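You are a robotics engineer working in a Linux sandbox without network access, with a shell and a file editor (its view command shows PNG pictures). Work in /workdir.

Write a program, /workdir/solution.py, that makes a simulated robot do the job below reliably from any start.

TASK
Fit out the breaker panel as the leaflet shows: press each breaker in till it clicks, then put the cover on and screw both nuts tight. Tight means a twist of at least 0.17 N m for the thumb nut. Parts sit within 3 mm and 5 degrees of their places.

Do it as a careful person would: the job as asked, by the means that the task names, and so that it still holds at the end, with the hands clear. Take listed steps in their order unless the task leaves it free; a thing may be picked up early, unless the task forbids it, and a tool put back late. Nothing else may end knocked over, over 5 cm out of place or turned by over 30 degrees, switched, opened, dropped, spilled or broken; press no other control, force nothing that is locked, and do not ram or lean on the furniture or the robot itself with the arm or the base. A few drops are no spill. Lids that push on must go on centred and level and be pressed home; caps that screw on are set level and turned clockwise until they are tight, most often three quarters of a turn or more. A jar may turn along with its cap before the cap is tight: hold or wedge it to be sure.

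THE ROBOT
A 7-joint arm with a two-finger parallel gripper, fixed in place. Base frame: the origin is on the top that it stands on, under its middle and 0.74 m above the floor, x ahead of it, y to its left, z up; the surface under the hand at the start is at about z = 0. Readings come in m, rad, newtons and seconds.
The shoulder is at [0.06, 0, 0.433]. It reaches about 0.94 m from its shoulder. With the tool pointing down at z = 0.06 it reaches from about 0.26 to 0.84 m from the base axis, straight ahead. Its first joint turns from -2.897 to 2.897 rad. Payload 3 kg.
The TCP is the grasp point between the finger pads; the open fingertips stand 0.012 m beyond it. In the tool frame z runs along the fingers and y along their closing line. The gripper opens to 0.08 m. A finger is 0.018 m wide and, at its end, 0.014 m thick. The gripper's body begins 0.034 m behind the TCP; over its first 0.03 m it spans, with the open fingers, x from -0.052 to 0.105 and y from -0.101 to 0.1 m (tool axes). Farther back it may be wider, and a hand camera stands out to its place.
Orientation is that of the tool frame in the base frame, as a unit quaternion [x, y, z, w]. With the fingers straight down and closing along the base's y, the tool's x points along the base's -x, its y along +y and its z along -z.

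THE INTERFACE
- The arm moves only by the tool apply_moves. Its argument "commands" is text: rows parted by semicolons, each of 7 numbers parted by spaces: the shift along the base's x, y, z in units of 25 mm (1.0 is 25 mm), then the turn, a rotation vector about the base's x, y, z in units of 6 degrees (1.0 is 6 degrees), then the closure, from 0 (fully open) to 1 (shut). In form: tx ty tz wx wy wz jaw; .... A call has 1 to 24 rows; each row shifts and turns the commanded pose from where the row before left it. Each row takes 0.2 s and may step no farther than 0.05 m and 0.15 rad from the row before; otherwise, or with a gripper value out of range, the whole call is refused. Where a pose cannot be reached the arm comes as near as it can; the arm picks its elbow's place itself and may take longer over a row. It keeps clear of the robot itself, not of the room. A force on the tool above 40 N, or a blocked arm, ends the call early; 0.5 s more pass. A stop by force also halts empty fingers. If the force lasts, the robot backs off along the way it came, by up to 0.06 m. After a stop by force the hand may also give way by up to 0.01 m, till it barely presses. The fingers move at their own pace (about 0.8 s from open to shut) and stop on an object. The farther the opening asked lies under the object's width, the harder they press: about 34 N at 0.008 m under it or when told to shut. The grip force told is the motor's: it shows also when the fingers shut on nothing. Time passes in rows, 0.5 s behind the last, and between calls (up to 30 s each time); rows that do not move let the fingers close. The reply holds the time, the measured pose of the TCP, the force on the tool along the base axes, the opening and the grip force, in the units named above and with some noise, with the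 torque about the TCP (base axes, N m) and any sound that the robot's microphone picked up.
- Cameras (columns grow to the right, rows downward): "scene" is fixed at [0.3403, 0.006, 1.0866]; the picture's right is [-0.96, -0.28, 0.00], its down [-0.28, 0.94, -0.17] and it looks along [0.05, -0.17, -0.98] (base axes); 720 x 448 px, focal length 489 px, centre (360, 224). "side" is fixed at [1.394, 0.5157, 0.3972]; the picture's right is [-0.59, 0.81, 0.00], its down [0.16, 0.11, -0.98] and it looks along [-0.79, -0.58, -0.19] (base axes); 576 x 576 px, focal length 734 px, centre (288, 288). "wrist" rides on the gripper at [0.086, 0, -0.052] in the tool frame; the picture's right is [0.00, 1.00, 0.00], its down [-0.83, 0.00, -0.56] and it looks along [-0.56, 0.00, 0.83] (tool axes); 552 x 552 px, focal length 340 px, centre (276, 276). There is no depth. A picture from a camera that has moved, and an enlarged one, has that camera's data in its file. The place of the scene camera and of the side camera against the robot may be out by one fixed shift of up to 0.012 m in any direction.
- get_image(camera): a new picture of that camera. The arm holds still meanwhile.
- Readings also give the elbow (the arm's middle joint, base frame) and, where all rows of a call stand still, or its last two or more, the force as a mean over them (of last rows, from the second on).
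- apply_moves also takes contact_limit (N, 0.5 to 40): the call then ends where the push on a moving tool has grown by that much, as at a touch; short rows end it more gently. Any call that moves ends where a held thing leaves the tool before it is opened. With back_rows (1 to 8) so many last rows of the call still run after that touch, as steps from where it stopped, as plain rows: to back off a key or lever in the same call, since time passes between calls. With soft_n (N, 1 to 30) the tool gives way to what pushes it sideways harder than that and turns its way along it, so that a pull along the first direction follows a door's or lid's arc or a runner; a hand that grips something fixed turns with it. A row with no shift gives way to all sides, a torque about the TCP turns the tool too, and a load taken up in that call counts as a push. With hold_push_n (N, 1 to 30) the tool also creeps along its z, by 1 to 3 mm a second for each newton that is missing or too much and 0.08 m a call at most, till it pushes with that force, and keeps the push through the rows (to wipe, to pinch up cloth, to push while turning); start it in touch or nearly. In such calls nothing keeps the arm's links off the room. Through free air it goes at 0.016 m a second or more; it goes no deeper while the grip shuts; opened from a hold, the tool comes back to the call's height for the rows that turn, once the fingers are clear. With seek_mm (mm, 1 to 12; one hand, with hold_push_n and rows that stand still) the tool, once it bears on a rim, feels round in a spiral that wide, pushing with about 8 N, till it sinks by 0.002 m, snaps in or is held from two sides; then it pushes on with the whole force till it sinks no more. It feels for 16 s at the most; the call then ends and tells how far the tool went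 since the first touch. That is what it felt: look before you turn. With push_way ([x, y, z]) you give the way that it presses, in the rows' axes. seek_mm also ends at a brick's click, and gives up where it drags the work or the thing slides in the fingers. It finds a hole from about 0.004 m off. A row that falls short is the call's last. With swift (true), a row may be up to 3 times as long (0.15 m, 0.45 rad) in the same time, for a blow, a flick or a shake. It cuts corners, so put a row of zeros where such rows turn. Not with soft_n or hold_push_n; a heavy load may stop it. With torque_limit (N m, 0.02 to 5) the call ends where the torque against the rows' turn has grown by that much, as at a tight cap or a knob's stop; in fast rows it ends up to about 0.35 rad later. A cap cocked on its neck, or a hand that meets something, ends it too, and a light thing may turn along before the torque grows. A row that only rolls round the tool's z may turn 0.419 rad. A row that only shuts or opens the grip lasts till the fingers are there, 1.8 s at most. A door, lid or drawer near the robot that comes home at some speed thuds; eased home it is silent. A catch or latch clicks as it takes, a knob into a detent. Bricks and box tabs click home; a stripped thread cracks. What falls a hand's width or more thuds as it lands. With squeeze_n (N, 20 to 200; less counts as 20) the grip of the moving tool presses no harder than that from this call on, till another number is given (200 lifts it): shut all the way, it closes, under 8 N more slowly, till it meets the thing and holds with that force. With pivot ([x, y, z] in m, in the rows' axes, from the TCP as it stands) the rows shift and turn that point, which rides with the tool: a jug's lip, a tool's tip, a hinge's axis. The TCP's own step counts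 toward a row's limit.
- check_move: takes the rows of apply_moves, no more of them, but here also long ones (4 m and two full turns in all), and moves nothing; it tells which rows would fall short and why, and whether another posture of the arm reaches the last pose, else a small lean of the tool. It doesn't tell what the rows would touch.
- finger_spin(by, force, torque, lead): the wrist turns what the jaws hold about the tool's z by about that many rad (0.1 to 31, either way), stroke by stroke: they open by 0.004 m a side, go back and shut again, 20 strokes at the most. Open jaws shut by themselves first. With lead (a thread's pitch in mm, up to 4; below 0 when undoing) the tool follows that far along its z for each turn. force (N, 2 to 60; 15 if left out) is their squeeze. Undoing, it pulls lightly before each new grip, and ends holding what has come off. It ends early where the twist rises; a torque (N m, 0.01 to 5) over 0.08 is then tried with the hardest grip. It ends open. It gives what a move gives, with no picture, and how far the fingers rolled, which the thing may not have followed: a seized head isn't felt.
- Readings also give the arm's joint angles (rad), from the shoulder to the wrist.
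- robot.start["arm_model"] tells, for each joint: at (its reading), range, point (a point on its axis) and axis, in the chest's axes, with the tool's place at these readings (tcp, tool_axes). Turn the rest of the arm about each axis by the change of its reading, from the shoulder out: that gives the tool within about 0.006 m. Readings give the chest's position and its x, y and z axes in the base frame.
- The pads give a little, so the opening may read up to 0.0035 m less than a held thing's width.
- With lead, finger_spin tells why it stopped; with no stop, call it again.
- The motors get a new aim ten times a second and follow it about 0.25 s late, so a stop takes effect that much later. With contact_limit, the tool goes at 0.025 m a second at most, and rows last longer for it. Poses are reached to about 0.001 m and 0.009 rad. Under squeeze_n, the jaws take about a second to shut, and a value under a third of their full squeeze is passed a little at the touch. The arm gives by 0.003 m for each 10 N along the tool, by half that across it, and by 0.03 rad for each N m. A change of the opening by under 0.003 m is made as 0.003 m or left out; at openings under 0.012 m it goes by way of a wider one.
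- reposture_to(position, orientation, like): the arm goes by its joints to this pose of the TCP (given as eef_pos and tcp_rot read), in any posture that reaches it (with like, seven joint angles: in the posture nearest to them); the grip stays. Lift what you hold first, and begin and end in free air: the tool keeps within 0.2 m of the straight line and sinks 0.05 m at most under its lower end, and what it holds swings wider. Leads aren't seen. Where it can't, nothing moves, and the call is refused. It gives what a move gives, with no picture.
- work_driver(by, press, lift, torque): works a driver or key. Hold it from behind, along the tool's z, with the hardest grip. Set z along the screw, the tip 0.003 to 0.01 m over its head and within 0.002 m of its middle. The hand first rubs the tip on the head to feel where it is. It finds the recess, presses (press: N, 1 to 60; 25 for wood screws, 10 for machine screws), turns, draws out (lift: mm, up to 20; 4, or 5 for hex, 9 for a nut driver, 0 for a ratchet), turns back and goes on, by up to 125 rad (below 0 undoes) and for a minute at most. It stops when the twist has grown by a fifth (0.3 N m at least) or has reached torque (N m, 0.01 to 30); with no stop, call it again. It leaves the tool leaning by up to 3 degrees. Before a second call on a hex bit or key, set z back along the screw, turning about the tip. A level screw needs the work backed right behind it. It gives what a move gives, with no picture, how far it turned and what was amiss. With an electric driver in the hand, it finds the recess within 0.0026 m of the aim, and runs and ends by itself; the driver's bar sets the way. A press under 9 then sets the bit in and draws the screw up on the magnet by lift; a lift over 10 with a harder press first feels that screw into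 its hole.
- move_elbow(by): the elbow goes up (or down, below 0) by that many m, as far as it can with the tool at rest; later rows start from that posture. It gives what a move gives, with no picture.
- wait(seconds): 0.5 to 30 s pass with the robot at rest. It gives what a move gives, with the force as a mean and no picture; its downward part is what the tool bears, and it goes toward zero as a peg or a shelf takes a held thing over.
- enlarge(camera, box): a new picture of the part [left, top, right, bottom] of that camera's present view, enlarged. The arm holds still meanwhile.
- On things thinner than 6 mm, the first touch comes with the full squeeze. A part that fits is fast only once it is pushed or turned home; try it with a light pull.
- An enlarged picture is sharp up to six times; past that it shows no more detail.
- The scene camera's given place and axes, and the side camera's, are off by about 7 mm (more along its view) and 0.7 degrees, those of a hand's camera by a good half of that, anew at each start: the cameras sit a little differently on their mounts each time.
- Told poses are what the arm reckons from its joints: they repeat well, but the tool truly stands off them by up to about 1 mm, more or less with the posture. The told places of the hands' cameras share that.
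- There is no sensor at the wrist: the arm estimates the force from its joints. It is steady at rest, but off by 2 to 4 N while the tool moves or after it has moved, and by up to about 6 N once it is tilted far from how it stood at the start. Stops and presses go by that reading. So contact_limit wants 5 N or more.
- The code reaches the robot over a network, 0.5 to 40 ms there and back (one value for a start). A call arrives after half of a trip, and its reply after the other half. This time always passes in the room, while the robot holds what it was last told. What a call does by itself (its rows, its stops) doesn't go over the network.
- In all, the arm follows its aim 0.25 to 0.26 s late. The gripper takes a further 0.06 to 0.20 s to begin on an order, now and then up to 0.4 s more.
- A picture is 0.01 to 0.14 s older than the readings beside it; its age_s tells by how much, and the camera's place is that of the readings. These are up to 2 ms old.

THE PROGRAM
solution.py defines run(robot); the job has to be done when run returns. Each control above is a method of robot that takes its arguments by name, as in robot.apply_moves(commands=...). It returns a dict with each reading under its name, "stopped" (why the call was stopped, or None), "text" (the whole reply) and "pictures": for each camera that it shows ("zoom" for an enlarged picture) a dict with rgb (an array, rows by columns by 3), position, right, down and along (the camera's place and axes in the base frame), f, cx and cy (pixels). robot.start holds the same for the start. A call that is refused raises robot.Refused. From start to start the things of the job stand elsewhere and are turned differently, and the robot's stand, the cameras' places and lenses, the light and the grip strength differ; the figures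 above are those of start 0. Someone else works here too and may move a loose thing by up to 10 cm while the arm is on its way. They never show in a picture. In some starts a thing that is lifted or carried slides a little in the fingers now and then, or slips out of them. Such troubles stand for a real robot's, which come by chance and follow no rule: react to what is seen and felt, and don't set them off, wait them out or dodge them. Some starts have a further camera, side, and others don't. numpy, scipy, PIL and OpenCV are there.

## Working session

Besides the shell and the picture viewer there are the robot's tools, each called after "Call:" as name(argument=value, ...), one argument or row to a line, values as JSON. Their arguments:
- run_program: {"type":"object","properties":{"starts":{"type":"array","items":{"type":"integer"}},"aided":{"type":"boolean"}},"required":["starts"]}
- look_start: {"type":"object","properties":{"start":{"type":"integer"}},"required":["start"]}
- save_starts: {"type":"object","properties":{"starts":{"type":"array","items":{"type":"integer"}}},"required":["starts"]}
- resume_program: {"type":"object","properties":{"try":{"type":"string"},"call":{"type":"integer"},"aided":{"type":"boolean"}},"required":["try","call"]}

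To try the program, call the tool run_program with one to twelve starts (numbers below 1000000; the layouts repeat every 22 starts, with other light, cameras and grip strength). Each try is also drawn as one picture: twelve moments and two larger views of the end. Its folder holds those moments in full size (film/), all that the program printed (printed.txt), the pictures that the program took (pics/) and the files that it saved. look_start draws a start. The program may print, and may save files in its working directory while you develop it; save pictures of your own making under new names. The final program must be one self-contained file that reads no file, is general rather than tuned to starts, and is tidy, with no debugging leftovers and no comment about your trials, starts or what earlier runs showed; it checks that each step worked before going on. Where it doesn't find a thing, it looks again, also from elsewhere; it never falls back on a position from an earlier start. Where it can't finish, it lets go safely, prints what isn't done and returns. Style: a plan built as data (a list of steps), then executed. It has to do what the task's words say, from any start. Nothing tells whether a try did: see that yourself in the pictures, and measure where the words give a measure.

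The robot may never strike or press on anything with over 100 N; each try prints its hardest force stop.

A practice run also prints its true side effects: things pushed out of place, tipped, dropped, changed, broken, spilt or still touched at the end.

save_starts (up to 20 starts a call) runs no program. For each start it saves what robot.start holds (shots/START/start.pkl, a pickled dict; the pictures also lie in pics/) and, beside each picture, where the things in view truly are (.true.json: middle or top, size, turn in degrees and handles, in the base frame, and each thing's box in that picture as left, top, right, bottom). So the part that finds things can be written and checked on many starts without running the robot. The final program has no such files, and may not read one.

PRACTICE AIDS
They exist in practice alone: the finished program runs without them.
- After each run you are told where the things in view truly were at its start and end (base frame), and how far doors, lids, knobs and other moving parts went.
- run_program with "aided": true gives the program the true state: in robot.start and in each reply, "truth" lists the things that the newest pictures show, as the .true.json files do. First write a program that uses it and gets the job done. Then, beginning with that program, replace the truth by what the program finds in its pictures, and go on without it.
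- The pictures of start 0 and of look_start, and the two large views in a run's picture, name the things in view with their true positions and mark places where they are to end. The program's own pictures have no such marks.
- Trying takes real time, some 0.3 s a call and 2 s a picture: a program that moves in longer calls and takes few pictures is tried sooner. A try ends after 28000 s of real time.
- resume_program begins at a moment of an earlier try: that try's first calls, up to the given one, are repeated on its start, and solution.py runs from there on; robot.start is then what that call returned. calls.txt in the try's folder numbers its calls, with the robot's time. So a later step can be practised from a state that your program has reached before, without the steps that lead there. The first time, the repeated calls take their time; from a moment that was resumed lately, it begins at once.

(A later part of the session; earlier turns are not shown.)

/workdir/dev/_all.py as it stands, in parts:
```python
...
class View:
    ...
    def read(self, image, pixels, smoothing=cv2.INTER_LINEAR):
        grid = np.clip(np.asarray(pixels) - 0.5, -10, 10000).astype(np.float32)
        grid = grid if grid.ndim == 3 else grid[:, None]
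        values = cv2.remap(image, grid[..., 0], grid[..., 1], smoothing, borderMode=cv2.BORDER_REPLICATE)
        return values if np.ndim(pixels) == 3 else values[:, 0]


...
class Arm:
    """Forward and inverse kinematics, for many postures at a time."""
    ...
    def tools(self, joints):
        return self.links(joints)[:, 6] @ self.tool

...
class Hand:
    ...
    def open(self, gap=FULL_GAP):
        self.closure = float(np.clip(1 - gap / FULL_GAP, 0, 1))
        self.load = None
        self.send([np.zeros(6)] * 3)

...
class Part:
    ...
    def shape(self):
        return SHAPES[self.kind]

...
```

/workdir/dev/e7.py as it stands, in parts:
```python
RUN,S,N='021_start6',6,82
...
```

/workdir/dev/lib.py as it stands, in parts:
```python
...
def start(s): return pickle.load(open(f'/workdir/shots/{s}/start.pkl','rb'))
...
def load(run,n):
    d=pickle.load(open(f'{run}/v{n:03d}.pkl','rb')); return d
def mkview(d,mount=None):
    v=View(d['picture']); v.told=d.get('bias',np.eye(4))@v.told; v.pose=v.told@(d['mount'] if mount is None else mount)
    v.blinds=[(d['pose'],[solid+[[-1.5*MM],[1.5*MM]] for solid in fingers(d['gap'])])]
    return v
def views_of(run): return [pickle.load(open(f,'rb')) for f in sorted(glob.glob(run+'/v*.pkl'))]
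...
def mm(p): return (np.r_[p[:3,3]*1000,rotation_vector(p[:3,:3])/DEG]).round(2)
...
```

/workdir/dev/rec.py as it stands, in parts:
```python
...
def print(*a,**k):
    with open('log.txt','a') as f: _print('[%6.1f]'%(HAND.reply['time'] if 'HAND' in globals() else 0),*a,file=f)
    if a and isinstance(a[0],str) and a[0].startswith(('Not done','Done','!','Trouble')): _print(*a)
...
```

```bash
cd /workdir; cat > dev/t.py <<'EOF'
exec(open('/workdir/dev/lib.py').read())
A=[]
for n in (79,80,83,84):
    d=load('runs/021_start7',n); v=mkview(d); print(n,mm(d['pose']),d['joints'])
    A.append(v.rgb[...,::-1])
B=cv2.imread('runs/021_start7/film/10_654s.png'); print(B.shape)
top=np.hstack(A[1:]); B=cv2.resize(B,(top.shape[1],int(B.shape[0]*top.shape[1]/B.shape[1]))) if B.shape[1]>top.shape[1] else np.pad(B,((0,0),(0,top.shape[1]-B.shape[1]),(0,0)))
cv2.imwrite('v/a.png',np.vstack([top,B]))
EOF
python3 dev/t.py
```

```text
79 [ 235.76 -262.43  108.11   -8.85  169.6     1.  ] [-0.953  0.358  0.145  2.697  1.738  0.093 -2.66 ]
80 [ 248.72 -260.84   84.64   -9.47  169.18    0.99] [-0.908  0.461  0.115  2.608  1.918  0.101 -2.834]
83 [ 249.59 -261.53   84.76   -8.76  169.08    0.91] [-0.918  0.461  0.126  2.604  1.927  0.098 -2.838]
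84 [ 233.07 -263.71  146.65   -9.27  169.07   -0.5 ] [-0.944  0.18   0.136  2.824  1.442  0.113 -2.354]
(400, 640, 3)
```

View /workdir/v/a.png

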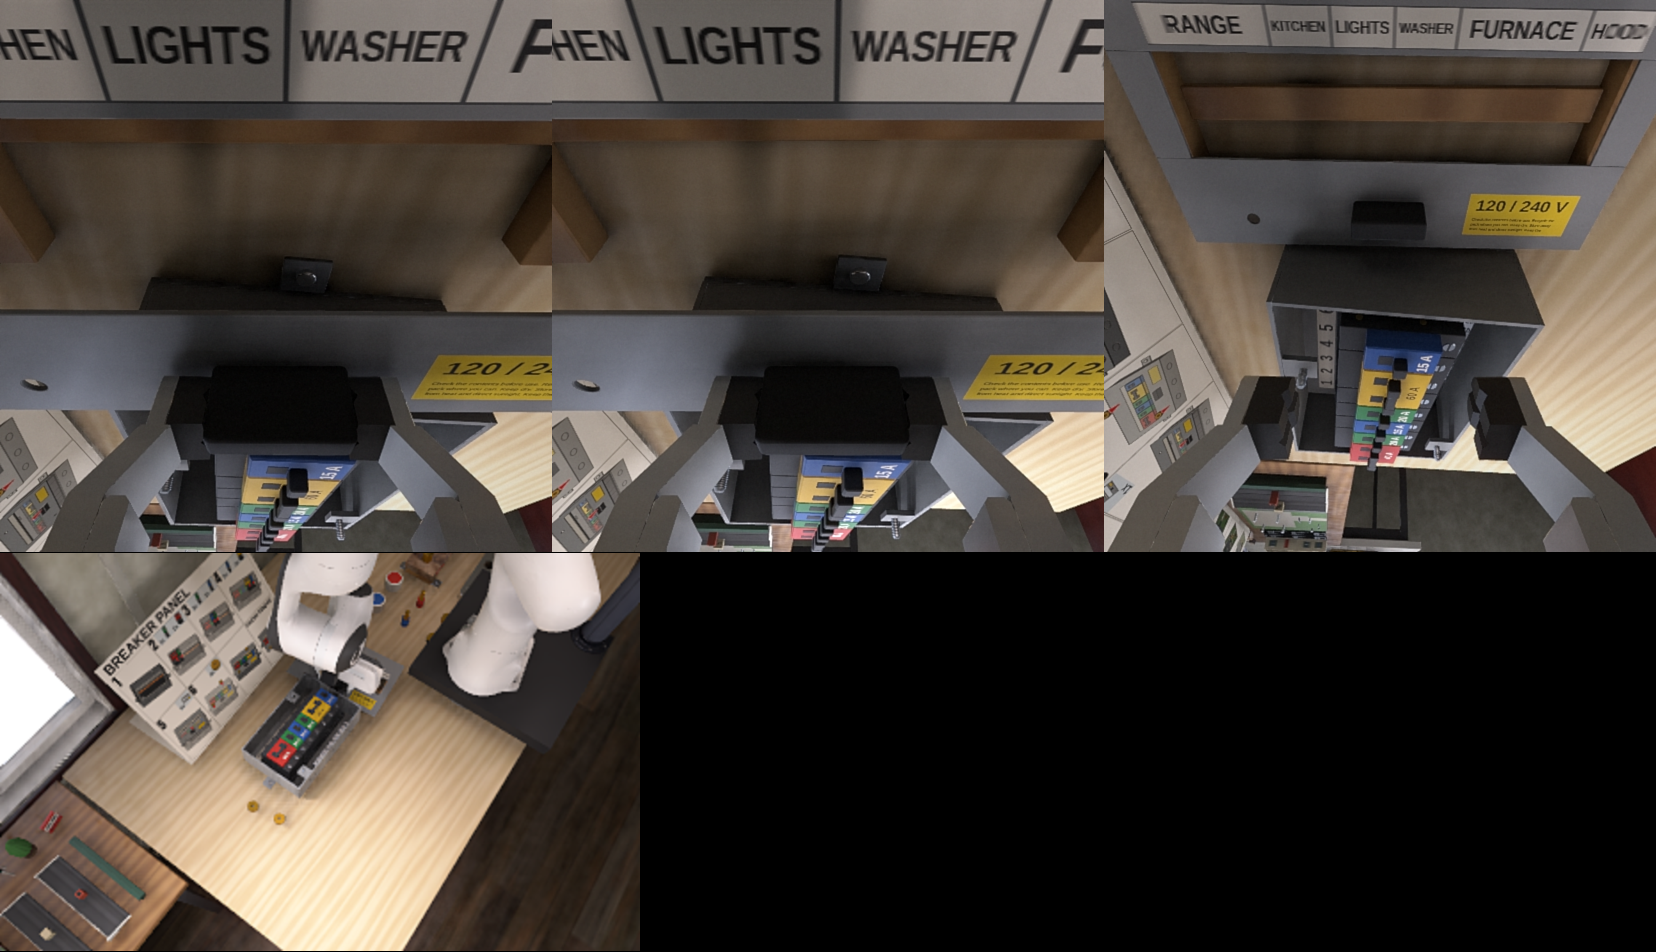

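```bash
cd /workdir; grep -B3 -A2 "limit at 40" runs/021_start10/log.txt | cut -c1-150; cat > dev/t.py <<'EOF'
exec(open('/workdir/dev/lib.py').read())
def sig(arm,j):
    links=arm.links(j); tools=links[:,6]@arm.tool
    axes = np.einsum("nkij,kj->nki", links[..., :3, :3], arm.axes)
    points = np.einsum("nkij,kj->nki", links[..., :3, :3], arm.points) + links[..., :3, 3]
    J = np.dstack([np.cross(axes, tools[:, None, :3, 3] - points), 0.25 * axes])
    return np.linalg.svd(J,compute_uv=False)[:,-1]
for s in (2,6,7,10):
    arm=Arm(start(s)); V=views_of('runs/021_start%d'%s); J=np.array([d['joints'] for d in V]); S=sig(arm,J)
    print(s,np.percentile(S,[0,5,25,50,75]))
    for k in np.argsort(S)[:6]: print('   ',k+1,round(S[k],3),J[k])
    if s==2: print(S[57],J[57])
print(arm.low,arm.high)
EOF
python3 dev/t.py
```

```text
[ 372.6]   stands v 60 True 0.775 [ 0.25 -0.44 -1.81  0.02  0.05 -0.18]
[ 372.6] pick blue w 0.044 lean 0.052 cost 0.033 at [0.3999 0.3225 0.0365]
[ 380.5]   hover v 61 True 0.739 [-0.4  -0.52 -0.2  -0.01  0.01  0.07]
[ 385.9]    [apply_moves t=386.9] stopped in row 2: the force on the tool passed its limit at 40 N (the readings are from after the stop); the command
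[ 386.9]   shut 0.043 41.7 [-1.   0.2  0.2] [ 0.09  0.5   0.39 -0.09 -0.03  0.07]
[ 389.0]   in hand v 62 0.955 302 [-0.5   0.31 -1.18  0.2  -0.07 -0.09] gap 0.043 [-1.4  0.2 -1.5]
2 [0.024 0.032 0.054 0.069 0.119]
    76 0.024 [-0.012  0.075 -0.73   2.906  0.323  0.192 -1.059]
    77 0.027 [-0.534  0.429 -0.045  2.709  1.166  0.026 -1.744]
    44 0.028 [-0.38   0.241  0.195  2.634 -0.461 -0.024 -2.878]
    43 0.028 [-0.38   0.241  0.195  2.634 -0.461 -0.024 -2.878]
    78 0.031 [-0.131  0.185 -0.524  2.859  0.644  0.161 -1.279]
    64 0.031 [-0.473  0.44  -0.075  2.684  1.042  0.038 -1.58 ]
0.055399678148005595 [ 0.052  0.297 -0.042  2.676  0.084  0.171  0.984]
6 [0.013 0.042 0.072 0.086 0.105]
    86 0.013 [ 0.227  0.494  0.173  2.635  1.717 -0.079 -1.714]
    85 0.028 [-0.281  0.532  0.632  2.58   1.925 -0.323 -2.033]
    28 0.029 [ 1.145  0.342 -0.126  2.773  0.99   0.051 -2.756]
    27 0.03 [ 1.325  0.239 -0.332  2.836  0.794  0.108 -2.587]
    84 0.041 [ 0.592  0.384 -0.22   2.662  2.316  0.113 -2.293]
    83 0.041 [ 0.592  0.384 -0.22   2.662  2.316  0.113 -2.293]
7 [0.027 0.029 0.047 0.072 0.104]
    37 0.027 [-0.003  0.401 -0.3    2.662 -2.234 -0.147 -0.138]
    91 0.027 [-1.042  0.339  0.222  2.712  1.693  0.079 -2.621]
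    99 0.028 [-0.983  0.339  0.173  2.712  1.696  0.086 -2.611]
    90 0.028 [-1.012  0.335  0.194  2.717  1.696  0.089 -2.62 ]
    98 0.029 [-0.976  0.342  0.162  2.705  1.763  0.087 -2.683]
    77 0.029 [-0.443  0.417 -0.094  2.686  1.157  0.052 -1.681]
10 [0.025 0.054 0.073 0.087 0.105]
    69 0.025 [0.567 1.464 0.045 0.689 0.244 2.178 0.251]
    94 0.035 [ 0.051  0.407  0.042  2.782  1.148  0.134 -0.216]
    93 0.041 [ 0.164  0.304 -0.119  2.827  0.956  0.211 -0.073]
    23 0.05 [0.698 1.337 0.019 0.929 0.003 2.108 0.023]
    92 0.053 [ 0.489  0.264 -0.3    2.672  0.344  0.23  -0.923]
    90 0.054 [ 0.548  0.195 -0.375  2.69   0.286  0.278 -0.88 ]
[-2.762 -1.628 -2.762  0.62  -2.762 -0.476 -3.548] [2.762 1.628 2.762 2.937 2.762 3.024 1.977]
```

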